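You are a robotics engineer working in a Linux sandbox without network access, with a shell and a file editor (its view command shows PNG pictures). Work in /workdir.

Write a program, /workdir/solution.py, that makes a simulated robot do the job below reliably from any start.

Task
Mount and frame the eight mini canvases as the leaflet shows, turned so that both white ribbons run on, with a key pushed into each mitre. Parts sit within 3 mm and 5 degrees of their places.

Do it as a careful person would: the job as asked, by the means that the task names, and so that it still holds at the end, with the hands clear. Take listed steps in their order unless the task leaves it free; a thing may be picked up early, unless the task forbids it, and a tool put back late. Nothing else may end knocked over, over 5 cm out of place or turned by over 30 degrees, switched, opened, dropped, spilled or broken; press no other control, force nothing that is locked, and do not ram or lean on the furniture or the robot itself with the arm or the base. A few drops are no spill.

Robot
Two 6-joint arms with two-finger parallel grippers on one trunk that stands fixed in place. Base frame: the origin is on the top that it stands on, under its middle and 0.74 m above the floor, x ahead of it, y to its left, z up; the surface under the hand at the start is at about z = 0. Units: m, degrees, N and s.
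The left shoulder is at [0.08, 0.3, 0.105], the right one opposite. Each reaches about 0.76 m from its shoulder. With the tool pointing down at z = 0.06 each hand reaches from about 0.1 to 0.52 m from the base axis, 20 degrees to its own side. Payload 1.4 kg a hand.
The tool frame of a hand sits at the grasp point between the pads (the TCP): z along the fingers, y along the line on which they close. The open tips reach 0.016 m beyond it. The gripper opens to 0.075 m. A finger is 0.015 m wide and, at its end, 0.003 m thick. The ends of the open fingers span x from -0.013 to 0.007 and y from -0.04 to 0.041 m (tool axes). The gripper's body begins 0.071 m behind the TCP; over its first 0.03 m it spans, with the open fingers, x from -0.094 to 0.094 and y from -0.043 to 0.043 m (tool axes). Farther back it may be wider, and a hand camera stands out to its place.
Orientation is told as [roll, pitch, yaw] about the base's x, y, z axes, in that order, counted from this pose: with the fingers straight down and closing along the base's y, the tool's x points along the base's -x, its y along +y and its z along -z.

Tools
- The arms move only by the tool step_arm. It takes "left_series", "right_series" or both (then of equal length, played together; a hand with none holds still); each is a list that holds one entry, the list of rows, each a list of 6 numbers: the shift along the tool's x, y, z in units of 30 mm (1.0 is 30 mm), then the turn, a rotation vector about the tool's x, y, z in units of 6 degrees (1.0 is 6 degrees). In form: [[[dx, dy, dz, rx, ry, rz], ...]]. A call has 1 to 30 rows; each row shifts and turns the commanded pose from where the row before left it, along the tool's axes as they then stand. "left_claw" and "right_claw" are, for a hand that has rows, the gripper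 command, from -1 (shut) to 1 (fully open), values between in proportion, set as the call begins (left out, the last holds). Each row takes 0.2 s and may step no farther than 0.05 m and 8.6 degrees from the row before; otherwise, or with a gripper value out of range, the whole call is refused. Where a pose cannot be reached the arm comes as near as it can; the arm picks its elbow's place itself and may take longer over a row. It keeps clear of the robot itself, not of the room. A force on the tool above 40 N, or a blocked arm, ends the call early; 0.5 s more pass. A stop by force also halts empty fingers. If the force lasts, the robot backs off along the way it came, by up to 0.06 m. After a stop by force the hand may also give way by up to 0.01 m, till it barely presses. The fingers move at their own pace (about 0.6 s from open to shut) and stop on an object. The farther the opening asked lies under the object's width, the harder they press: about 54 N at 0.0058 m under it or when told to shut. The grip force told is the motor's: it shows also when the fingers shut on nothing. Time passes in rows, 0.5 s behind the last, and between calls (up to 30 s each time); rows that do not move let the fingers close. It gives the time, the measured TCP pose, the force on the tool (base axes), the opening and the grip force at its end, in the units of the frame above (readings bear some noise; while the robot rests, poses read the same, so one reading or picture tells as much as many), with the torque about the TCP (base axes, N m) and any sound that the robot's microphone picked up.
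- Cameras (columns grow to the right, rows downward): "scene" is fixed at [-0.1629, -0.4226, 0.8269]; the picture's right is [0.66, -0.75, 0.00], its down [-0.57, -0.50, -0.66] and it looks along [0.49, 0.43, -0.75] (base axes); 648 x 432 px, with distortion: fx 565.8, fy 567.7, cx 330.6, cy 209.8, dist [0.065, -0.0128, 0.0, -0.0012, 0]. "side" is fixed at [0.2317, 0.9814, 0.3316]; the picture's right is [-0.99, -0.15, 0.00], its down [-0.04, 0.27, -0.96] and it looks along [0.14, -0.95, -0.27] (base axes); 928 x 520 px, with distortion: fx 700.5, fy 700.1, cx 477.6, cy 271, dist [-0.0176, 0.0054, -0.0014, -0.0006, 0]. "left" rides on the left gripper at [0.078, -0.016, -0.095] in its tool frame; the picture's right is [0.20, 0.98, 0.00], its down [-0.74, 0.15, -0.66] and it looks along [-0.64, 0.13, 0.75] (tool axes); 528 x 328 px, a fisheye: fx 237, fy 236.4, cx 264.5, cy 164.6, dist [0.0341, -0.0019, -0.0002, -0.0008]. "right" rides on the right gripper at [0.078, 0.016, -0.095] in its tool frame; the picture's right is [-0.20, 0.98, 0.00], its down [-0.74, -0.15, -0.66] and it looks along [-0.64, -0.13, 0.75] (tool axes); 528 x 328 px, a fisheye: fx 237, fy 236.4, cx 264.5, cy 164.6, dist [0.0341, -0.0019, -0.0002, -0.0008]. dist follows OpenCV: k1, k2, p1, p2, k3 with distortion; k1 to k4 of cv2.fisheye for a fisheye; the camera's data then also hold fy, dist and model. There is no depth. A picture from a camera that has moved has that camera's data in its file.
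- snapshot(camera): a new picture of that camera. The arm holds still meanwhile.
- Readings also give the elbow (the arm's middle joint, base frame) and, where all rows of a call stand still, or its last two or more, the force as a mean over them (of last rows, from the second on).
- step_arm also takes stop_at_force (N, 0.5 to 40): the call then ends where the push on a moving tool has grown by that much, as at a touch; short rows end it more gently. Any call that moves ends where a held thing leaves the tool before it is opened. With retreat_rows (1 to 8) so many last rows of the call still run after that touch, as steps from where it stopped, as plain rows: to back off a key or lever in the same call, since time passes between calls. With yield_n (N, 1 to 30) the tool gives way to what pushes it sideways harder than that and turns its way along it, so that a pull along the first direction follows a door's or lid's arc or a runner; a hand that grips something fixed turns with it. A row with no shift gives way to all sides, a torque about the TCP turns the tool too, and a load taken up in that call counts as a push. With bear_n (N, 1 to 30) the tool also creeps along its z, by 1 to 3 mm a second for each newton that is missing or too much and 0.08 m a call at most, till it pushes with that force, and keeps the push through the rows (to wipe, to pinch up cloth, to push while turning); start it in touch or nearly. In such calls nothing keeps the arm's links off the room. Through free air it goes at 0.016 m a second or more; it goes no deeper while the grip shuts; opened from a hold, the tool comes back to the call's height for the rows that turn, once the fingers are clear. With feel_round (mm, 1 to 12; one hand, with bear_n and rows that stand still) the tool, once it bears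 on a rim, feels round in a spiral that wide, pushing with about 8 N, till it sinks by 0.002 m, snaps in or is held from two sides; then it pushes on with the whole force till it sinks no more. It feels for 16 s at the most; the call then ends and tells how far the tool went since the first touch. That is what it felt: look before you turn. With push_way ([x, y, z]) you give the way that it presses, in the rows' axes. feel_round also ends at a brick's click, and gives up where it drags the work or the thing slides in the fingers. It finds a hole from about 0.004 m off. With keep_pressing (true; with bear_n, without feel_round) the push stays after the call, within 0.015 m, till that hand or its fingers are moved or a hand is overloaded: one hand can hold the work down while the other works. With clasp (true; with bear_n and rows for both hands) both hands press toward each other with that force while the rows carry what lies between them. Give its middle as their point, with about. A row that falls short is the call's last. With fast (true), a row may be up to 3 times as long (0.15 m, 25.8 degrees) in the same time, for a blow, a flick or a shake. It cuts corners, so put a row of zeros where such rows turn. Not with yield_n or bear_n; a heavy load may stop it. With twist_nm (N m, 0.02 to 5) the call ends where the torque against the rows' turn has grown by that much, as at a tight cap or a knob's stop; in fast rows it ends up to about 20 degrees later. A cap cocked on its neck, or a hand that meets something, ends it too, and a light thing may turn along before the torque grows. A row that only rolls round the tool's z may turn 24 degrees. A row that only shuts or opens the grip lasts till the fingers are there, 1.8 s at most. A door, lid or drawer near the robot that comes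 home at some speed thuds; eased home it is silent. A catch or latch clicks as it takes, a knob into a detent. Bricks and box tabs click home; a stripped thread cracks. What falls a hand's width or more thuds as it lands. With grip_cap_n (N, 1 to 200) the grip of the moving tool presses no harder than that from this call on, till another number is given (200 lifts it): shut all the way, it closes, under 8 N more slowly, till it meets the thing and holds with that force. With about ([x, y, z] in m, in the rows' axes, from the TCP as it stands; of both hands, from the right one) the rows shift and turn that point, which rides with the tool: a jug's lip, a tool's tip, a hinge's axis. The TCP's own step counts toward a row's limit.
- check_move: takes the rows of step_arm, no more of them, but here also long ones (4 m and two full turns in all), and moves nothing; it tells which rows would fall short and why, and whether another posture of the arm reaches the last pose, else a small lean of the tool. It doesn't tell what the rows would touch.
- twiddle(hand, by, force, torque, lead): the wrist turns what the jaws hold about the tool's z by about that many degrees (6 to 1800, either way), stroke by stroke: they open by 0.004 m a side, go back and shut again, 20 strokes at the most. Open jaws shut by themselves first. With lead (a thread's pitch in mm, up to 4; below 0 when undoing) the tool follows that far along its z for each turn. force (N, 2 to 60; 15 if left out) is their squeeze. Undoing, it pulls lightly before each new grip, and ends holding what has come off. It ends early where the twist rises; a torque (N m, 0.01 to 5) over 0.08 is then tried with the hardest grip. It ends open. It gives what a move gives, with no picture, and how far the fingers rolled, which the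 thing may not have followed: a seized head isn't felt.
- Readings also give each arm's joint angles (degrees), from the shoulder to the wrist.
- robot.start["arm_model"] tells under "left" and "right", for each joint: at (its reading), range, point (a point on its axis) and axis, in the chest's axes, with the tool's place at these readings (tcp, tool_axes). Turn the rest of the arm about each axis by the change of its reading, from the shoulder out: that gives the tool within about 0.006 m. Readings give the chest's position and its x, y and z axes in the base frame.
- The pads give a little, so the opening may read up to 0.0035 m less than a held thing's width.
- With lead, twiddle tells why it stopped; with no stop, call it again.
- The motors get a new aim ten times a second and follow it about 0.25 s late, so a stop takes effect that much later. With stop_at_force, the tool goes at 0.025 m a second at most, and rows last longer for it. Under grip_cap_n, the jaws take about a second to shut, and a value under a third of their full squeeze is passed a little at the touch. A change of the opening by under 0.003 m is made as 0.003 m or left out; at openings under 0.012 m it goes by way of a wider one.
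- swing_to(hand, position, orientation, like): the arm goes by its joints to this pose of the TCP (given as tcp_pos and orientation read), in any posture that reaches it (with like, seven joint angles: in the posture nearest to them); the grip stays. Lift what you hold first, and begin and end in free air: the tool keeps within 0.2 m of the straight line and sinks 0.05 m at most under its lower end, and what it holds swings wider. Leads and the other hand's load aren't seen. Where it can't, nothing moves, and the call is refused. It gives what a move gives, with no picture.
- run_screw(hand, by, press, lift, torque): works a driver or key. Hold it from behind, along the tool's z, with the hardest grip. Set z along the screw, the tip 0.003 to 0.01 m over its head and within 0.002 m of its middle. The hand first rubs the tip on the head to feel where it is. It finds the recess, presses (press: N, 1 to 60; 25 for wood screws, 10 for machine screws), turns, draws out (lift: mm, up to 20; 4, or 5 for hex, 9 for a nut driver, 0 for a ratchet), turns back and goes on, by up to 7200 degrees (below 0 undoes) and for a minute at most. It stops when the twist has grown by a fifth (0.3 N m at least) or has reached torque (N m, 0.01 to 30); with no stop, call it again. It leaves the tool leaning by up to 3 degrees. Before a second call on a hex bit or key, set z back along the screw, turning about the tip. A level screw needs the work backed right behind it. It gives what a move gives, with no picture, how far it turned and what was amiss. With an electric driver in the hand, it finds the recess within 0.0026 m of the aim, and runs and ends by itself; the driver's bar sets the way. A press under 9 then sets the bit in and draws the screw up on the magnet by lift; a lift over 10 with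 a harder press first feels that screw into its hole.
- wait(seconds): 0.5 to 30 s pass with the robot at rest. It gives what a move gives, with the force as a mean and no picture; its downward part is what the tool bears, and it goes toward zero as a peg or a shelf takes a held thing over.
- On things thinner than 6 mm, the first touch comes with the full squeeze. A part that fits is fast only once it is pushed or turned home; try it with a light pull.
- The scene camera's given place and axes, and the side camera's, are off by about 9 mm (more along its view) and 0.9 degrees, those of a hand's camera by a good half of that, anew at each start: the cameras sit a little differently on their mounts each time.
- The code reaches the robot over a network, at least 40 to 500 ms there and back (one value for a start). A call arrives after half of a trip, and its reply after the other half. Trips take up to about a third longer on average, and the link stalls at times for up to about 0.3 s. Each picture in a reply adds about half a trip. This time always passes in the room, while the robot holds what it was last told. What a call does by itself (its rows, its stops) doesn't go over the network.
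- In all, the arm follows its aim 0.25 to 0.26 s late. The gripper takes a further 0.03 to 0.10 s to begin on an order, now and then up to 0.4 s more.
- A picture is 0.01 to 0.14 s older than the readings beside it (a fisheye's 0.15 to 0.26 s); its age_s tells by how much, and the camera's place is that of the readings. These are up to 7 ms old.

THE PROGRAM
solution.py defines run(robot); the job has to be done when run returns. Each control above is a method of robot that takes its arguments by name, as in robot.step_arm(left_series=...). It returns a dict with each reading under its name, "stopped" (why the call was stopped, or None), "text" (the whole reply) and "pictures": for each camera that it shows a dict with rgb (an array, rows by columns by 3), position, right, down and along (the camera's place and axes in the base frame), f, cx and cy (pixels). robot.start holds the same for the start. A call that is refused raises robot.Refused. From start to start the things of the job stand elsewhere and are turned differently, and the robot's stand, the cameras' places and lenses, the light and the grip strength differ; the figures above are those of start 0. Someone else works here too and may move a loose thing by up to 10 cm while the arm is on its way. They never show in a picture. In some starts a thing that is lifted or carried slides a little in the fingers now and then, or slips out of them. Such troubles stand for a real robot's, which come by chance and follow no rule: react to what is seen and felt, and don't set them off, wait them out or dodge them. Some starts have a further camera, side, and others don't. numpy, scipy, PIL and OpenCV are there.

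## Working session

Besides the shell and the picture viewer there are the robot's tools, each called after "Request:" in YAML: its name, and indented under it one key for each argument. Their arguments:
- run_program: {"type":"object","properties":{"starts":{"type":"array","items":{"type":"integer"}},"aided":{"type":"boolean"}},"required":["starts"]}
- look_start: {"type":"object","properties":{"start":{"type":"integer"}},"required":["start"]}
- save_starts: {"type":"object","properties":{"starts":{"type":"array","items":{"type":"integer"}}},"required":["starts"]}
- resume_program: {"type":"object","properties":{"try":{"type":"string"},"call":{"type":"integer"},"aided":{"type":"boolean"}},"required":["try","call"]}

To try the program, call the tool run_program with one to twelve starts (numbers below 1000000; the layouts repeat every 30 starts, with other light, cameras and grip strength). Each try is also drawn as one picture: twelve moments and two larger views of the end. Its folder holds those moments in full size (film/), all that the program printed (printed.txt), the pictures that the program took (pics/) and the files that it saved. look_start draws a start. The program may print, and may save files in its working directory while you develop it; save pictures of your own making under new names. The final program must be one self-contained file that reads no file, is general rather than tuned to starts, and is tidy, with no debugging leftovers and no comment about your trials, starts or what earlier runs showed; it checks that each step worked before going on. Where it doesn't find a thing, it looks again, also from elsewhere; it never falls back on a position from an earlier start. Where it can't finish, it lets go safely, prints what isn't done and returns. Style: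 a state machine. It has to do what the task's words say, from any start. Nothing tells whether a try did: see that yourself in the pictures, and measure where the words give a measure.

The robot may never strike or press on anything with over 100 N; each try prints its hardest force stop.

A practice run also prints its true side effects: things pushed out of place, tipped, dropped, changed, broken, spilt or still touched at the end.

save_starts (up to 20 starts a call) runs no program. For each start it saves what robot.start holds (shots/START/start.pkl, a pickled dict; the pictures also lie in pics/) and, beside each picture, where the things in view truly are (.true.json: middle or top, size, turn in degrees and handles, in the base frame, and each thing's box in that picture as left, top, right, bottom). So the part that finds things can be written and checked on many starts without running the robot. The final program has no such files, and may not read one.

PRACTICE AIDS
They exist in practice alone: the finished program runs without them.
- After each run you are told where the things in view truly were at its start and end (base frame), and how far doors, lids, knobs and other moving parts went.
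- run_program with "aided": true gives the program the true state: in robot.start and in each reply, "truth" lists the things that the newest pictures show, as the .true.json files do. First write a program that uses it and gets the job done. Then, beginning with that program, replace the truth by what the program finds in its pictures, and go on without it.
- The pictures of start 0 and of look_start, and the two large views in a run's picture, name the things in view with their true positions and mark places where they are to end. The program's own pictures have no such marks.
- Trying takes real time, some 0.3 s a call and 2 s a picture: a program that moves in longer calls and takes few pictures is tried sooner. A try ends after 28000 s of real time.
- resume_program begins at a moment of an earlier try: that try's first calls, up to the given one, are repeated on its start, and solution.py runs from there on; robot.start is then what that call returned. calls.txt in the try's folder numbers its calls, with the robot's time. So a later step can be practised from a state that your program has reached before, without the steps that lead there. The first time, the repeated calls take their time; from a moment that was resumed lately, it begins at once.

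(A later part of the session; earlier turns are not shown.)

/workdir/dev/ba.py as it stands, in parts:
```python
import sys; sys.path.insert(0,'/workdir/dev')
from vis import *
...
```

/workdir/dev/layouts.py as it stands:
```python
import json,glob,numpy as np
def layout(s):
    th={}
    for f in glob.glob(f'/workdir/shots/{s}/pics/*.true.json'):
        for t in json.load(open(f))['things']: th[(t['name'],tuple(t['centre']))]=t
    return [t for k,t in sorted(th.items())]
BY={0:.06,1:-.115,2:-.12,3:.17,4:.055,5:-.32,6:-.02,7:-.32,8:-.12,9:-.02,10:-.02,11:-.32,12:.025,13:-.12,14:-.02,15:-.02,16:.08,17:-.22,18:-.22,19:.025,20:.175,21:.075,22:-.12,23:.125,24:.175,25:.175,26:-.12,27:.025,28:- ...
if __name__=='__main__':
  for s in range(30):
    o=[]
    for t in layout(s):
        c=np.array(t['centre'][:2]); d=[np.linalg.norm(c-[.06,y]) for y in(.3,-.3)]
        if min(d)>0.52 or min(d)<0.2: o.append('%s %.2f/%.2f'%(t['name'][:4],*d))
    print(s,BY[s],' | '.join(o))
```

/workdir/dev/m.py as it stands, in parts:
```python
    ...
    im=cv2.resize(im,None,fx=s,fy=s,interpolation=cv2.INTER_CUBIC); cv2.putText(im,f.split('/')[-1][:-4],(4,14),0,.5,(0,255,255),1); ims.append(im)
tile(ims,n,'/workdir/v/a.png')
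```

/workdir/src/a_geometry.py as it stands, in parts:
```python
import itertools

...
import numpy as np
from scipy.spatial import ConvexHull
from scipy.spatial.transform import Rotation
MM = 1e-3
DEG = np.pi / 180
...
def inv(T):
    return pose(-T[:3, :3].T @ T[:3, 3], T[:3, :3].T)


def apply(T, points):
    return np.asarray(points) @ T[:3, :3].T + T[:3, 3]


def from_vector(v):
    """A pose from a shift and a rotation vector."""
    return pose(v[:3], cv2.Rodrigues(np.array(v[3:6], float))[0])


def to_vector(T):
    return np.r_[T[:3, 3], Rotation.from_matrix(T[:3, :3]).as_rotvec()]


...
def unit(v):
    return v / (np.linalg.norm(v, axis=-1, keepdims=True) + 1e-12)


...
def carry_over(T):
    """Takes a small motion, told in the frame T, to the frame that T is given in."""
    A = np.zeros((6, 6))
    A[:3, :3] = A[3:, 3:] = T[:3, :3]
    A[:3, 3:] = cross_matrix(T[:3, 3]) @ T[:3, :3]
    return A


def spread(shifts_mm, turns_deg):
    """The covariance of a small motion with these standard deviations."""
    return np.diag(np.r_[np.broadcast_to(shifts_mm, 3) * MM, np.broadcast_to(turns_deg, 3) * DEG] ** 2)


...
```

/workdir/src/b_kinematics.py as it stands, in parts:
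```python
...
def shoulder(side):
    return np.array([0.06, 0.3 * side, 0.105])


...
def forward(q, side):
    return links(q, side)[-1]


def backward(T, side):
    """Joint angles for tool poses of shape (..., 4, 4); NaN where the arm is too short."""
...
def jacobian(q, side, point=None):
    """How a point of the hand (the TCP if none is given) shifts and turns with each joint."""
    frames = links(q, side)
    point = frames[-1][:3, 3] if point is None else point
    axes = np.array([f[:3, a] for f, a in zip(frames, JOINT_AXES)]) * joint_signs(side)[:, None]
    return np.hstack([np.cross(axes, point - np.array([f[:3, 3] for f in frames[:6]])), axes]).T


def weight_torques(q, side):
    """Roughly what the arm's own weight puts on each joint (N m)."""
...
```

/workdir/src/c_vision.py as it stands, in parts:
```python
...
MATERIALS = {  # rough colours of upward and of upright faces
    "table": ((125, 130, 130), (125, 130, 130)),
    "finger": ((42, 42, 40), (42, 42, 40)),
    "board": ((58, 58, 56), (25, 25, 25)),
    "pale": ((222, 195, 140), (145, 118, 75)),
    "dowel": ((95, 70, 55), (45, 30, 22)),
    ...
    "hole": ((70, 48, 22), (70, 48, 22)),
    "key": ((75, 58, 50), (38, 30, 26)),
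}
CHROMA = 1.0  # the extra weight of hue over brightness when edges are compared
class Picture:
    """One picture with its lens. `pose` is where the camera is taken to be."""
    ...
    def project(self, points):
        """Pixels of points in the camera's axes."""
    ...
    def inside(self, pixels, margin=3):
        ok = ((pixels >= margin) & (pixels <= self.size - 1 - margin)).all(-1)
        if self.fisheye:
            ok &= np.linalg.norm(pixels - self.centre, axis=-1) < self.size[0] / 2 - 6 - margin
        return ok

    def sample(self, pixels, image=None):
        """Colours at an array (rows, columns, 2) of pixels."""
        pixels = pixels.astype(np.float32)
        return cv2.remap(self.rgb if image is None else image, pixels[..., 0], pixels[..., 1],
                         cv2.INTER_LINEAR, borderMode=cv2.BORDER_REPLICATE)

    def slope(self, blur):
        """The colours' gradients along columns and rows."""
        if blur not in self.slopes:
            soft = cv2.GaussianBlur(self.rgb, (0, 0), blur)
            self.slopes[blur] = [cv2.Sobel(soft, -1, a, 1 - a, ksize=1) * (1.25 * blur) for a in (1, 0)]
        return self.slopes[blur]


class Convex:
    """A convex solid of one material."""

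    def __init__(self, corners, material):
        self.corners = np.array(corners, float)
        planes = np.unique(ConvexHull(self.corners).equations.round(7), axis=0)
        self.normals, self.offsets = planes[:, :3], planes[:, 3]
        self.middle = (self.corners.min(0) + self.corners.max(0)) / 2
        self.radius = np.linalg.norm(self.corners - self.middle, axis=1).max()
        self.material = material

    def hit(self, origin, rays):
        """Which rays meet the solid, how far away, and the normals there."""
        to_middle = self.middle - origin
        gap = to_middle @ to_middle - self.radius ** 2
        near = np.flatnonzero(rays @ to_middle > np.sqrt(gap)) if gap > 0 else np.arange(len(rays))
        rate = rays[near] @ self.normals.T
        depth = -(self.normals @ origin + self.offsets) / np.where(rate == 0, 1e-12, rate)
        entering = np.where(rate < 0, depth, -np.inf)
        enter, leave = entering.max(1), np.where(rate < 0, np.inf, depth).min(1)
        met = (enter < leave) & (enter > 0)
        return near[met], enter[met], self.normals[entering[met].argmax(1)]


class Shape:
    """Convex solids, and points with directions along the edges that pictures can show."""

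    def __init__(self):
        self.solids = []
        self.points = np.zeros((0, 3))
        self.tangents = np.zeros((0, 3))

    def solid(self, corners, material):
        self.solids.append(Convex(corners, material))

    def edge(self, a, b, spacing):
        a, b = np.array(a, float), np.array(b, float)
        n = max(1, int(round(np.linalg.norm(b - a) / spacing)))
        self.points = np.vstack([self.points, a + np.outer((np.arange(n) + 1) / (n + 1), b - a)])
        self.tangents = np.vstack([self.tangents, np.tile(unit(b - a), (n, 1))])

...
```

```bash
cd /workdir && python - <<'E'
s=open('src/c_vision.py').read()
a=s.index('class Convex:')
head=s[:a].replace('''    "key": ((75, 58, 50), (38, 30, 26)),
}''','''    "key": ((85, 65, 55), (40, 31, 27)),
    "purple": ((105, 55, 160), (62, 30, 98)),
    "blue": ((40, 90, 195), (20, 48, 115)),
    "teal": ((30, 135, 145), (14, 78, 85)),
    "green": ((65, 155, 60), (36, 90, 32)),
    "pink": ((215, 110, 165), (135, 65, 100)),
    "red": ((185, 42, 42), (110, 22, 24)),
    "orange": ((225, 120, 45), (135, 68, 22)),
    "yellow": ((215, 195, 28), (130, 115, 14)),
}''')
open('src/c_vision.py','w').write(head+'''class Convex:
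    """A convex solid of one material."""

    def __init__(self, corners, material):
        corners = np.array(corners, float)
        planes = np.unique(ConvexHull(corners).equations.round(7), axis=0)
        self.normals, self.offsets = planes[:, :3], planes[:, 3]
        self.middle = (corners.min(0) + corners.max(0)) / 2
        self.radius = np.linalg.norm(corners - self.middle, axis=1).max()
        self.top, self.side = np.array(MATERIALS[material], np.float32)

    def hit(self, origin, rays):
        """Which rays meet the solid, how far away, and the normals there."""
        rate = rays @ self.normals.T
        depth = -(self.normals @ origin + self.offsets) / np.where(rate == 0, 1e-12, rate)
        entering = np.where(rate < 0, depth, -np.inf)
        enter, leave = entering.max(1), np.where(rate < 0, np.inf, depth).min(1)
        met = (enter < leave) & (enter > 0)
        return met, enter[met], self.normals[entering[met].argmax(1)]


class Shape:
    """Convex solids, and points with directions along the edges that pictures can show."""

    def __init__(self):
        self.solids = []
        self.bounds = np.zeros((0, 4))
        self.points = np.zeros((0, 3))
        self.tangents = np.zeros((0, 3))

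    def solid(self, corners, material):
        solid = Convex(corners, material)
        self.solids.append(solid)
        self.bounds = np.vstack([self.bounds, np.r_[solid.middle, solid.radius]])

    def edge(self, a, b, spacing):
        a, b = np.array(a, float), np.array(b, float)
        n = max(1, int(round(np.linalg.norm(b - a) / spacing)))
        self.points = np.vstack([self.points, a + np.outer((np.arange(n) + 1) / (n + 1), b - a)])
        self.tangents = np.vstack([self.tangents, np.tile(unit(b - a), (n, 1))])

    def ring(self, outline, z, spacing):
        for a, b in zip(outline, np.roll(outline, -1, 0)):
            self.edge((*a, z), (*b, z), spacing)

    def uprights(self, outline, bottom, top, spacing):
        for corner in outline:
            self.edge((*corner, bottom), (*corner, top), spacing)

    def prism(self, outline, bottom, top, material, spacing=None):
        """An upright convex prism; with a spacing, its edges are looked for."""
        self.solid([(*c, z) for c in outline for z in (bottom, top)], material)
        if spacing:
            self.ring(outline, bottom, spacing)
            self.ring(outline, top, spacing)
            self.uprights(outline, bottom, top, spacing)


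def rectangle(half_x, half_y, x=0.0, y=0.0):
    return np.array([(1, 1), (-1, 1), (-1, -1), (1, -1)]) * (half_x, half_y) + (x, y)


def circle(radius, x=0.0, y=0.0, corners=12):
    a = np.arange(corners) * 2 * np.pi / corners
    return np.stack([x + radius * np.cos(a), y + radius * np.sin(a)], 1)


def look_along(camera, rays, things):
    """Casts rays (camera's axes) at (shape, pose) things. Gives depths and expected colours."""
    depth = np.full(len(rays), np.inf)
    colours = np.tile(np.array(MATERIALS["table"][0], np.float32), (len(rays), 1))
    if not len(rays):
        return depth, colours
    rays = rays @ camera[:3, :3].T
    axis = unit(rays.mean(0))
    cone = np.arccos(np.clip((rays @ axis).min(), -1, 1))
    for shape, T in things:
        middles = apply(T, shape.bounds[:, :3]) - camera[:3, 3]
        ratio = shape.bounds[:, 3] / np.linalg.norm(middles, axis=1)
        spans, middles = np.where(ratio < 1, np.arcsin(np.minimum(ratio, 1)), np.pi), unit(middles)
        origin = (camera[:3, 3] - T[:3, 3]) @ T[:3, :3]
        for i in np.flatnonzero(np.arccos(np.clip(middles @ axis, -1, 1)) < cone + spans):
            index, solid = np.flatnonzero(rays @ middles[i] > np.cos(spans[i])), shape.solids[i]
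            if len(index):
                met, far, normals = solid.hit(origin, rays[index] @ T[:3, :3])
                nearer = far < depth[index[met]]
                index, up = index[met][nearer], np.clip(normals[nearer] @ T[2, :3], 0, 1)[:, None] ** 2
                depth[index] = far[nearer]
                colours[index] = up * solid.top + (1 - up) * solid.side
    return depth, colours


PROFILE = np.arange(-3.25, 3.3, 0.5)


class Outline:
    """The edges of a shape that should show in a picture, each with its step in colour."""

    def __init__(self, picture, shape, T, others):
        seen = inv(picture.pose) @ T
        points, tangents = apply(seen, shape.points), shape.tangents @ seen[:3, :3].T
        pixels = picture.project(points)
        along = picture.project(points + 1e-4 * tangents) - pixels
        things = [(shape, T)] + list(others)
        distance = np.linalg.norm(points, axis=1)
        length = np.linalg.norm(along, axis=1) / 1e-4 * distance
        keep = np.flatnonzero(picture.inside(pixels) & (length > 0.25 * picture.focal[0]) & (points[:, 2] > 0))
        depth, _ = look_along(picture.pose, unit(points[keep]), things)
        keep = keep[depth > distance[keep] - 0.6 * MM]
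        normals = unit(along[keep])[:, ::-1] * (1, -1)
        across = pixels[keep, None] + PROFILE[:, None] * normals[:, None]
        _, colours = look_along(picture.pose, picture.rays(across.reshape(-1, 2)), things)
        colours = colours.reshape(len(keep), len(PROFILE), 3)
        middle = len(PROFILE) // 2
        step = colours[:, middle] - colours[:, middle - 1]
        hue = unit(step + CHROMA * (step - step.mean(1, keepdims=True)))
        steps = np.einsum("npc,nc->np", np.diff(colours, axis=1), hue)
        fine = np.linspace(-2, 2, 41)
        blurred = steps @ np.exp(-0.5 * ((PROFILE[1:, None] - 0.25 - fine) / 1.15) ** 2)
        bias = fine[blurred.argmax(1)]
        good = (np.linalg.norm(step, axis=1) > 12) & (abs(bias) < 1.5) & (blurred.max(1) > 10)
        self.picture, self.index = picture, keep[good]
        self.points = shape.points[self.index]
        self.normals, self.hue, self.bias = normals[good], hue[good], bias[good]
        self.strength = blurred.max(1)[good]
        self.noise = 0.35 + 0.6 * abs(self.bias) + 6 / self.strength

    def place(self, T):
        """The edges' pixels with the shape at T, and their rates (6, edges, 2) under small motions."""
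        seen = inv(self.picture.pose) @ T
        moved = apply(seen, self.points) + 1e-5 * np.vstack([np.zeros(3), seen[:3, :3].T])[:, None]
        pixels = self.picture.project(moved)
        rates = (pixels[1:] - pixels[0]) / 1e-5
        turns = np.cross(self.points.T[:, :, None], rates, axis=0)
        return pixels[0], np.concatenate([rates, turns])

    def scores(self, pixels, blur):
        """How well the picture shows each edge at (trials, edges, 2) pixels, from about 0 to 1."""
        dx, dy = (self.picture.sample(pixels, g) for g in self.picture.slope(blur))
        weights = (self.hue / (0.6 * self.strength + 5)[:, None]).astype(np.float32)
        step = np.einsum("tnc,nc->tn", dx, weights * self.normals[:, :1].astype(np.float32))
        step += np.einsum("tnc,nc->tn", dy, weights * self.normals[:, 1:].astype(np.float32))
        return np.clip(step, -0.3, 1)

    def search(self, pixels, reach):
        """The offset of the best edge near each pixel, and whether there is one."""
        offsets = np.arange(-reach - 2, reach + 2.1, 0.5)
        across = pixels[:, None] + offsets[:, None] * self.normals[:, None]
        aside = self.normals[:, None, ::-1] * (1, -1)
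        colours = sum(self.picture.sample(across + s * aside) for s in (-1, 0, 1)) / 3
        values = np.einsum("npc,nc->np", colours, self.hue)
        rise = (values[:, 3:] + values[:, 2:-1] - values[:, 1:-2] - values[:, :-3]) * 1.3
        places = offsets[2:-3] + 0.25
        left, mid, right = rise[:, :-2], rise[:, 1:-1], rise[:, 2:]
        worth = np.minimum(mid / self.strength[:, None], 0.8)
        worth *= np.exp(-0.5 * ((places - self.bias[:, None]) / reach) ** 2)
        worth[(mid < left) | (mid < right)] = -1
        rows, best = np.arange(len(pixels)), worth.argmax(1)
        left, mid, right = left[rows, best], mid[rows, best], right[rows, best]
        fraction = np.clip((left - right) / np.minimum(left - 2 * mid + right, -1e-6), -1, 1)
        found = (worth[rows, best] > 0) & (mid > np.maximum(5, 0.2 * self.strength))
        return places[best] + 0.25 * fraction - self.bias, found


class Fit:
    """Brings shapes onto a picture's edges.

    `bodies` are (shape, guessed pose) pairs and `covariance` is that of their small motions,
    each in its own axes. `others` only hide things. `motion` is the result, `shares` tell
    how much of each outline was found and `counts` how many edge points that is.
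    """

    def __init__(self, picture, bodies, covariance, others=()):
        self.picture, self.bodies, self.others = picture, bodies, list(others)
        self.covariance = covariance
        self.motion = np.zeros(6 * len(bodies))
        self.information = np.zeros_like(covariance)
        self.shares, self.counts = np.zeros(len(bodies)), np.zeros(len(bodies), int)
        self.errors = {}
        self.trace()
        if self.outlines:
            self.seek()
            for reaches in ((4, 2.5), (1.5, 1.5)):
                self.trace()
                for reach in reaches:
                    self.refine(reach)

    def pose(self, i=0):
        return self.bodies[i][1] @ from_vector(self.motion[6 * i:6 * i + 6])

    def trace(self):
        placed = [(shape, self.pose(i)) for i, (shape, _) in enumerate(self.bodies)]
        outlines = {i: Outline(self.picture, *body, placed[:i] + placed[i + 1:] + self.others)
                    for i, body in enumerate(placed)}
        self.outlines = {i: outline for i, outline in outlines.items() if len(outline.points) >= 5}

    def seek(self):
        """Where the guess may be many pixels off, tries random motions, from coarse to fine."""
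        placed = {i: outline.place(self.pose(i)) for i, outline in self.outlines.items()}
        values, axes = np.linalg.eigh(self.covariance)
        root = axes * np.sqrt(np.maximum(values, 0))
        rates = {i: np.einsum("kj,knc->jnc", root[6 * i:6 * i + 6], placed[i][1]) for i in placed}
        width = np.sqrt(np.median(np.concatenate([(r ** 2).sum((0, 2)) for r in rates.values()])))
        total = sum(len(outline.points) for outline in self.outlines.values())
        chance, best, scale = np.random.default_rng(0), np.zeros((1, len(root))), 1.2
        while width * scale > 1.6:
            blur = min((1.5, 2.5, 4, 6), key=lambda b: abs(b - 0.4 * width * scale))
            n = int(np.clip(60 * width * scale, 200, 1200))
            trials = best[chance.integers(len(best), size=n)] + scale * chance.normal(size=(n, len(root)))
            trials[:len(best)] = best
            scores = sum(outline.scores(placed[i][0] + np.tensordot(trials, rates[i], 1), blur).sum(1)
                         for i, outline in self.outlines.items()) / total
            best, scale = trials[np.argsort(-scores)[:5]], 0.42 * scale
        self.motion = root @ best[0]

    def refine(self, reach):
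        edges = {}
        for i, outline in self.outlines.items():
            pixels, rates = outline.place(self.pose(i))
            offsets, found = outline.search(pixels, reach)
            slopes = np.einsum("knc,nc->nk", rates, outline.normals)
            edges[i] = offsets + slopes @ self.motion[6 * i:6 * i + 6], slopes, found
        for scale in (reach, reach / 1.5, reach / 2):
            self.information, pull = np.zeros_like(self.covariance), np.zeros_like(self.motion)
            for i, (targets, slopes, found) in edges.items():
                block = slice(6 * i, 6 * i + 6)
                misses = targets - slopes @ self.motion[block]
                weights = 0.5 * found / self.outlines[i].noise ** 2 / (1 + (misses / (0.7 * scale)) ** 2) ** 2
                self.information[block, block] = slopes.T @ (slopes * weights[:, None])
                pull[block] = slopes.T @ (weights * targets)
            identity = np.eye(len(pull))
            self.motion = np.linalg.solve(self.covariance @ self.information + identity, self.covariance @ pull)
        self.shares[:], self.counts[:] = 0, 0
        for i, (targets, slopes, found) in edges.items():
            self.errors[i] = np.where(found, targets - slopes @ self.motion[6 * i:6 * i + 6], 9.0)
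            self.counts[i] = (abs(self.errors[i]) < 1.0).sum()
            self.shares[i] = self.counts[i] / len(found)


''')
E
cat > src/d_shapes.py <<'E'
# --------------------------------------------------------------------------------------
# The kit and the hand as solid models. A part's origin is the middle of its underside
# --------------------------------------------------------------------------------------

BOARD_HALF, JIG_HALF = (0.0951, 0.160), (0.1062, 0.1711)
BOARD_TOP, PLINTH_TOP, BLOCK_TOP, DOWEL_TOP = 0.015, 0.0235, 0.0306, 0.031
BLOCK_PITCH = 0.065
BAR_HALF_WIDTH, BAR_HEIGHT = 0.013, 0.020
BAR_HALF_LENGTH = {"long bar": 0.160, "short bar": 0.095}
BAR_HOLE = {"long bar": 0.090, "short bar": 0.035}
SLOT_INSET = 0.0038  # from the middle of a mitre toward the frame's inside
CANVAS_HALF, CANVAS_HEIGHT = 0.0249, 0.016
KEY_HALF, KEY_WAIST, KEY_HEIGHT = (0.0119, 0.0065), 0.0033, 0.018

# The leaflet's picture, seen from the robot: the far row, then the near one, from left to right.
LEAFLET = (("purple", "blue", "teal", "green"), ("pink", "red", "orange", "yellow"))
COLOURS = LEAFLET[0] + LEAFLET[1]

# Cross-sections of a finger: height, front edge, back edge, inner face, outer face (tool axes).
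FINGER = np.array([(16, 7, -4.4, 0.2, 2.76), (6.2, 6.9, -13.5, 0.06, 4.57), (-11, 7, -28.8, 0.94, 7.56),
                   (-43, 7, -58, 2.96, 20.9), (-64, 7, -62, 3.5, 24)]) * MM
FINGER_TIP = 0.016
FULL_OPENING = 0.075


@functools.cache
def board_shape():
    shape = Shape()
    shape.prism(rectangle(*BOARD_HALF), 0.006, BOARD_TOP, "board")
    shape.ring(rectangle(*BOARD_HALF), BOARD_TOP, 8 * MM)
    for row, column in itertools.product((-0.5, 0.5), (-1.5, -0.5, 0.5, 1.5)):
        x, y = row * BLOCK_PITCH, column * BLOCK_PITCH
        shape.prism(rectangle(0.0208, 0.0208, x, y), BOARD_TOP, PLINTH_TOP, "board", 14 * MM)
        shape.prism(rectangle(0.01645, 0.01645, x, y), PLINTH_TOP, BLOCK_TOP, "pale", 8 * MM)
    for a, b in itertools.product((1, -1), repeat=2):
        for x, y in ((a * 0.082, b * BAR_HOLE["long bar"]), (a * BAR_HOLE["short bar"], b * 0.147)):
            shape.prism(circle(0.0035, x, y), BOARD_TOP, DOWEL_TOP - MM, "dowel")
            shape.ring(circle(0.0035, x, y), BOARD_TOP, 5 * MM)
            shape.uprights(circle(0.0035, x, y), BOARD_TOP, DOWEL_TOP - MM, 5 * MM)
    shape.prism(rectangle(*JIG_HALF), 0, 0.006, "pale", 30 * MM)
    for a in (1, -1):
        for cleat in (rectangle(0.0053, 0.120, a * 0.1009), rectangle(0.060, 0.0053, 0, a * 0.1658)):
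            shape.prism(cleat, 0.006, 0.014, "pale")
            shape.ring(cleat, 0.014, 25 * MM)
    return shape


@functools.cache
def bar_shape(kind):
    """A mitred bar along x, with its outer edge at +y, two holes and half a slot in each mitre."""
    shape, length, width = Shape(), BAR_HALF_LENGTH[kind], BAR_HALF_WIDTH
    along, inward = unit(np.array([1.0, 1.0])), unit(np.array([-1.0, 1.0]))
    neck = np.array([length - width, 0]) - SLOT_INSET * along
    floor = neck + 0.0127 * inward
    end = np.array([(length - 2 * width, -width), neck - 0.0039 * along, floor - 0.0073 * along,
                    floor + 0.0073 * along, neck + 0.0039 * along, (length, width)])
    waist = end[2, 0]
    shape.prism(rectangle(waist, width), 0, BAR_HEIGHT, "bar")
    for sign in (1, -1):
        for piece in ([(waist, -width), *end[:3]], [end[2], end[3], (end[3, 0], width), (waist, width)],
                      [*end[3:], (end[3, 0], width)]):
            shape.prism(np.array(piece) * (sign, 1), 0, BAR_HEIGHT, "bar")
        for z, spacing in ((0, 6 * MM), (BAR_HEIGHT, 2.5 * MM)):
            for a, b in itertools.pairwise(end * (sign, 1)):
                shape.edge((*a, z), (*b, z), spacing)
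        shape.uprights(end * (sign, 1), 0, BAR_HEIGHT, 5 * MM)
        hole = circle(0.00413, sign * BAR_HOLE[kind])
        shape.prism(hole, BAR_HEIGHT - 0.1 * MM, BAR_HEIGHT + 0.01 * MM, "hole")
        shape.ring(hole, BAR_HEIGHT, 5 * MM)
    for (x, y), z in itertools.product(end[[0, -1]], (0, BAR_HEIGHT)):
        shape.edge((-x, y, z), (x, y, z), 8 * MM)
    return shape


@functools.cache
def canvas_shape(colour):
    shape = Shape()
    shape.prism(rectangle(CANVAS_HALF, CANVAS_HALF), 0, CANVAS_HEIGHT, colour, 4 * MM)
    return shape


@functools.cache
def key_shape():
    shape, (x, y) = Shape(), KEY_HALF
    outline = np.array([(x, y), (0, KEY_WAIST), (-x, y), (-x, -y), (0, -KEY_WAIST), (x, -y)])
    shape.prism(outline[[0, 1, 4, 5]], 0, KEY_HEIGHT, "key")
    shape.prism(outline[1:5], 0, KEY_HEIGHT, "key")
    shape.ring(outline, 0, 2.5 * MM)
    shape.ring(outline, KEY_HEIGHT, 2.5 * MM)
    shape.uprights(outline, 0, KEY_HEIGHT, 3 * MM)
    return shape


@functools.cache
def hand_shape(opening):
    shape = Shape()
    for sign in (1, -1):
        levels = np.array([[(front, inner, z), (front, outer, z), (back, outer, z), (back, inner, z)]
                           for z, front, back, inner, outer in FINGER])
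        levels = (levels + (0, opening / 2, 0)) * (1, sign, 1)
        for lower, upper in itertools.pairwise(levels):
            shape.solid(np.vstack([lower, upper]), "finger")
        for level, corner in itertools.product(range(3), (0, 1, 3)):
            shape.edge(levels[level, corner], levels[level + 1, corner], 3 * MM if level else 2 * MM)
        shape.edge(levels[0, 0], levels[0, 1], 0.7 * MM)
    shape.solid(list(itertools.product((-0.094, 0.009), (-0.065, 0.065), (-0.058, -0.075))), "finger")
    return shape


E
sed -i 's/^import itertools$/import functools\nimport itertools/' src/a_geometry.py
cat > src/e_arm.py <<'E'
# --------------------------------------------------------------------------------------
# An arm: where its tool truly is, and how to drive its soft, sticky joints
# --------------------------------------------------------------------------------------

STIFFNESS = np.array([80, 80, 80, 10, 10, 10.0])  # N m per radian
BACKLASH = np.array([0.17, 0.07, 0.04, 0.07, 0.14, 0.08]) * DEG
FLEX = np.array([0, 0.06, 0, 0.35, 0.8, 0]) * DEG  # beyond the encoders, per N m
DRIFT = spread(0.45, 0.11)  # what the calibration leaves over; it changes with the posture
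ROW_SHIFT, ROW_TURN = 0.048, 8.3 * DEG


class Interrupted(Exception):
    """A move was stopped or refused."""


class Arm:
    """`q` are the joints as read, `command` those that the motors were last told.

    The true tool pose follows from the readings by the calibration `state`: joint offsets,
    then small motions of the arm's foot, of the tool, and a drift that fades as the arm moves.
    """

    def __init__(self, robot, name, belief):
        self.robot, self.name, self.belief = robot, name, belief
        self.side = 1 if name == "left" else -1
        self.state = np.zeros(24)
        self.state[[8, 10, 12, 14, 16]] = -1.8 * MM, -1.0 * DEG, -1.1 * MM, -1.3 * MM, -0.2 * DEG
        self.slack = np.zeros(6)
        self.read(robot.start)
        self.command, self.claw = self.q, self.opening
        self.load = None
        self.mount = inv(forward(self.q, self.side)) @ Picture(robot.start["pictures"][name]).pose
        prior = block_diag(np.diag((np.array([0.5, 0.4, 0.4, 3, 1.6, 2.6]) * DEG) ** 2),
                           spread((5, 5, 2.5), (0.2, 0.35, 0.01)), spread(0.4, 0.15), DRIFT)
        tie = np.eye(24)
        tie[6:9, :6] = -jacobian(self.q, self.side)[:3]
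        belief.add(self, tie @ prior @ tie.T)

    def read(self, reply):
        rotation = Rotation.from_euler("xyz", reply[self.name + "_orientation"], degrees=True).as_matrix()
        q = backward(pose(reply[self.name + "_tcp_pos"], rotation) @ DOWN, self.side)
        told = np.delete(reply[self.name + "_joint angles"], 2) * DEG
        self.q = q if abs(q - told).max() < DEG else told
        self.opening = reply[self.name + "_grip_width"]
        self.grip_force = reply[self.name + "_gripper_force"]
        self.force = np.array(reply[self.name + "_ft_force"])

    # Calibration

    def correct(self, change):
        self.state += change

    def foot(self):
        return pose(shoulder(self.side)) @ from_vector(self.state[6:12]) @ pose(-shoulder(self.side))

    def bend(self, q):
        return self.state[:6] + self.slack + FLEX * weight_torques(q, self.side)

    def tool(self, q=None):
        """The true tool pose at these readings (the present ones if none are given)."""
        q = self.q if q is None else q
        return self.foot() @ forward(q + self.bend(q), self.side) @ from_vector(self.state[12:18] + self.state[18:])

    def joints(self, T):
        """The readings at which the tool is truly at T (..., 4, 4)."""
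        q = backward(inv(self.foot()) @ T @ inv(from_vector(self.state[12:18] + self.state[18:])), self.side)
        return q - self.bend(q - self.state[:6])

    def camera(self, q=None):
        return self.tool(q) @ self.mount

    def sensitivity(self):
        """How the tool moves, in its own axes, with each number of the calibration."""
        T = self.tool()
        to_tool = block_diag(T[:3, :3].T, T[:3, :3].T)
        return np.hstack([to_tool @ jacobian(self.q + self.state[:6], self.side),
                          carry_over(inv(T) @ pose(shoulder(self.side))), np.eye(6), np.eye(6)])

    # Driving

    def friction(self, q):
        """How far each joint trails its command."""
        band = np.tile(np.array([0.42, 0.35, 1.15, 1.3, 1.05, 0.88]) * DEG, np.shape(q)[:-1] + (1,))
        band[..., 1] += 0.14 * DEG * abs(weight_torques(q, self.side)[..., 1])
        return band

    def send(self, commands, opening=None, **options):
        """Plays joint commands, one a row; steps that are too long take several rows."""
        rows, before = [], self.q
        for start, end in itertools.pairwise([self.command, *commands]):
            step = to_vector(inv(forward(start, self.side)) @ forward(end, self.side))
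            n = int(max(np.linalg.norm(step[:3]) / ROW_SHIFT, np.linalg.norm(step[3:]) / ROW_TURN)) + 1
            for a, b in itertools.pairwise(np.linspace(start, end, n + 1)):
                step = to_vector(inv(forward(a, self.side)) @ forward(b, self.side))
                rows.append(np.r_[step[:3] / 0.03, step[3:] / (6 * DEG)].tolist())
        if opening is not None:
            self.claw = opening
            options[self.name + "_claw"] = float(np.clip(2 * opening / FULL_OPENING - 1, -1, 1))
        for first in range(0, len(rows), 30):
            try:
                reply = self.robot.step_arm(**{self.name + "_series": [rows[first:first + 30]]}, **options)
            except self.robot.Refused as refusal:
                raise Interrupted(str(refusal)) from refusal
            self.read(reply)
            if reply["stopped"]:
                break
        self.command = commands[-1]
        self.moved(before)
        return reply

    def moved(self, before):
        travel = self.q - before
        self.slack = np.clip(self.slack - travel, -BACKLASH, BACKLASH)
        kept = 0.97 * np.exp(-np.linalg.norm(travel) / (40 * DEG))
        self.state[18:] *= kept
        self.belief.fade(slice(self.block.stop - 6, self.block.stop), kept, DRIFT)

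    def follow(self, waypoints, pace=1.0, opening=None):
        """Goes through joint waypoints, each joint's command leading by its friction, and eases to a stop."""
        path = np.array([self.q, *waypoints])
        tools = forward(path, self.side)
        shifts = np.linalg.norm(np.diff(tools[:, :3, 3], axis=0), axis=1) / 0.036
        turns = abs(np.diff(path, axis=0) / (np.array([6, 5, 6, 6, 6, 7.4]) * DEG)).max(1)
        rows = np.r_[0, np.cumsum(np.maximum(shifts, turns) / pace + 1e-6)]
        times = np.linspace(0, 1, int(np.ceil(rows[-1] * 1.15)) + 2)[1:]
        ramp = min(0.5, 2.0 / len(times))
        progress = np.where(times < 1 - ramp, times, 1 - ramp / 2 - (1 - times) ** 2 / (2 * ramp)) / (1 - ramp / 2)
        path = np.stack([np.interp(progress * rows[-1], rows, joint) for joint in path.T], 1)
        lead, slack, leads = np.zeros(6), self.slack, []
        for step in np.diff(np.vstack([self.q, path]), axis=0):
            lead = np.clip(lead + step / (0.2 * DEG), -1, 1)
            slack = np.clip(slack - step, -BACKLASH, BACKLASH)
            leads.append(lead)
        commands = np.clip(path + leads * self.friction(path), JOINT_LOW + 0.3 * DEG, JOINT_HIGH - 0.3 * DEG)
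        reply = self.send([*commands, commands[-1]], opening)
        self.slack = slack
        if reply["stopped"]:
            raise Interrupted(reply["stopped"])

    def line(self, T, start=None):
        """Joint waypoints along the straight way to the true tool pose T."""
        start = self.tool() if start is None else start
        step = to_vector(inv(start) @ T)
        n = int(np.linalg.norm(step[:3]) / 0.008 + np.linalg.norm(step[3:]) / (5 * DEG)) + 1
        return self.joints(np.array([start @ from_vector(step * (i + 1) / n) for i in range(n)]))

    def glide(self, T, pace=0.5, opening=None):
        waypoints = self.line(T)
        if np.isnan(waypoints).any():
            raise Interrupted("out of reach")
        self.follow(waypoints, pace, opening)

    def set_fingers(self, opening):
        """Moves the fingers while the joints rest without strain."""
        self.send([self.q] * 3, opening)

    def resume(self):
        """After a stop the motors' command is unknown; this sets it to where the arm is."""
        T, before = forward(self.q, self.side), self.q
        angles = Rotation.from_matrix((T @ DOWN)[:3, :3]).as_euler("xyz", degrees=True)
        self.read(self.robot.swing_to(hand=self.name, position=T[:3, 3].tolist(), orientation=angles.tolist()))
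        self.command = before
        self.moved(before)


E
cat > src/f_belief.py <<'E'
# --------------------------------------------------------------------------------------
# What is known of the arms, the cameras and the things, in one Kalman filter
# --------------------------------------------------------------------------------------

class Belief:
    """The joint covariance of all members. A member has a `block` and can `correct` itself."""

    def __init__(self):
        self.covariance = np.zeros((0, 0))
        self.members = []

    def add(self, member, covariance):
        member.block = slice(len(self.covariance), len(self.covariance) + len(covariance))
        self.covariance = block_diag(self.covariance, covariance)
        self.members.append(member)

    def fade(self, block, kept, covariance):
        """Keeps that share of what is known of a block; the rest goes back to a prior."""
        self.covariance[block] *= kept
        self.covariance[:, block] *= kept
        self.covariance[block, block] += (1 - kept ** 2) * covariance

    def loosen(self, member, covariance):
        self.covariance[member.block, member.block] += covariance

    def derive(self, member, rates):
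        """The member's error becomes `rates` times the errors of all."""
        change = np.eye(len(self.covariance))
        change[member.block] = rates
        self.covariance = change @ self.covariance @ change.T

    def update(self, rates, fit, firm=True):
        """Takes in a fit of motions that are `rates` times the errors of all."""
        gain = np.linalg.solve(fit.covariance, rates @ self.covariance).T
        change = gain @ fit.motion
        for member in self.members:
            member.correct(change[member.block])
        if firm:
            left = np.linalg.solve(fit.covariance @ fit.information + np.eye(len(rates)), fit.covariance)
            self.covariance -= gain @ (fit.covariance - left) @ gain.T
            self.covariance = (self.covariance + self.covariance.T) / 2


class Body:
    """A thing or a fixed camera. Its `pose` is in the base frame, or in the tool's while it is held."""

    def __init__(self, belief, shape=None):
        self.belief, self.shape = belief, shape
        self.pose = self.holder = None
        belief.add(self, np.zeros((6, 6)))

    def correct(self, change):
        if self.pose is not None:
            self.pose = self.pose @ from_vector(change)

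    def place(self):
        return self.holder.tool() @ self.pose if self.holder else self.pose

    def assume(self, T, covariance, anchor=None):
        """Forgets what was known: the body is at T, give or take, relative to an arm or body, if one is given."""
        self.pose, self.holder = T, None
        self.belief.derive(self, motion_rates(anchor, T) if anchor else 0)
        self.belief.loosen(self, covariance)


def motion_rates(member, T):
    """How a frame T that rides on an arm's tool or on a body moves with the errors of all."""
    rates = np.zeros((6, len(member.belief.covariance)))
    if isinstance(member, Arm):
        rates[:, member.block] = carry_over(inv(T) @ member.tool()) @ member.sensitivity()
        return rates
    rates[:, member.block] = carry_over(inv(T) @ member.place())
    return rates + motion_rates(member.holder, T) if member.holder else rates


E
cat > dev/vis.py <<'E'
import pickle,sys,glob,os
def load(*names,**over):
    g={'__name__':'m'}
    for n in names or [os.path.basename(f)[:-3] for f in sorted(glob.glob('/workdir/src/*.py'))]: exec(compile(open(f'/workdir/src/{n}.py').read(),f'/workdir/src/{n}.py','exec'),g)
    return g
import cv2,numpy as np
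def dots(fit):
    return [(o.place(fit.pose(i))[0],fit.errors.get(i,np.zeros(len(o.points)))) for i,o in fit.outlines.items()]
def draw(rgb,D,scale=3,crop=None,gamma=.7,text=''):
    im=(255*(np.clip(rgb,0,255)/255)**gamma).astype(np.uint8)
    im=cv2.resize(im,None,fx=scale,fy=scale,interpolation=cv2.INTER_CUBIC)
    for px,er in D:
        for p,e in zip(px,er):
            cv2.circle(im,tuple(int(v) for v in np.round(((p+.5)*scale-.5)*16)),16 if scale<3 else 20,(0,255,0) if abs(e)<1 else (255,0,0),-1,cv2.LINE_AA,4)
    if crop: im=im[max(0,int(crop[1]*scale)):int(crop[3]*scale),max(0,int(crop[0]*scale)):int(crop[2]*scale)]
    im=np.ascontiguousarray(im[...,::-1])
    if text: cv2.putText(im,text,(3,14),0,.5,(0,0,0),3); cv2.putText(im,text,(3,14),0,.5,(0,255,255),1)
    return im
def tile(ims,n,fn):
    h=max(i.shape[0] for i in ims); w=max(i.shape[1] for i in ims)
    ims=[cv2.copyMakeBorder(i,0,h-i.shape[0],0,w-i.shape[1],0) for i in ims]
    while len(ims)%n: ims.append(ims[0]*0)
    cv2.imwrite(fn,np.vstack([np.hstack(ims[i:i+n]) for i in range(0,len(ims),n)]))
E
sed -i 's/^from scipy.spatial import ConvexHull/from scipy.linalg import block_diag\nfrom scipy.spatial import ConvexHull/' src/a_geometry.py
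python - <<'E'
import sys; sys.path.insert(0,'/workdir/dev')
from layouts import *
import numpy as np
# extents relative to board
A={}
for s in range(30):
    for t in layout(s):
        n=t['name'].split()[-1] if 'canvas' in t['name'] else t['name']; A.setdefault(n,[]).append([t['centre'][0],t['centre'][1]-BY[s],t['centre'][1]])
for n,a in A.items(): a=np.array(a); print(n,len(a),a.min(0),a.max(0))
import cv2
im=np.full((900,1300,3),255,np.uint8)
f=lambda x,y:(int(650-y*1100),int(850-x*1100))
for s in range(30):
    for t in layout(s):
        c=t['centre']; a=np.radians(t['yaw']); R=np.array([[np.cos(a),-np.sin(a)],[np.sin(a),np.cos(a)]])
        P=np.array([(1,1),(1,-1),(-1,-1),(-1,1)])*np.array(t['size'][:2])/2@R.T+[c[0]-(-.05 if s==23 else 0),c[1]-BY[s]]
        cv2.polylines(im,[np.array([f(*p) for p in P])],True,(0,0,200) if 'key' in t['name'] else (200,0,0) if 'canvas' in t['name'] else (0,150,0))
cv2.rectangle(im,f(.32-.106,-.171),f(.32+.106,.171),(0,0,0),2)
for x in np.arange(0,.8,.1): cv2.putText(im,'%.1f'%x,f(x,.58),0,.5,(0,0,0))
for y in np.arange(-.5,.6,.1): cv2.putText(im,'%.1f'%y,f(-.03,y),0,.5,(0,0,0))
cv2.imwrite('/workdir/v/a.png',im)
E
```

```text
canvas 240 [-0.003 -0.444 -0.74 ] [0.689 0.416 0.48 ]
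bow-tie key 119 [ 0.047 -0.427 -0.668] [0.69  0.411 0.582]
long frame bar 60 [ 0.425 -0.099 -0.395] [0.52  0.06  0.193]
short frame bar 60 [ 0.107 -0.361 -0.614] [0.594 0.266 0.393]
frame backboard 1 [0.32  0.    0.175] [0.32  0.    0.175]
```

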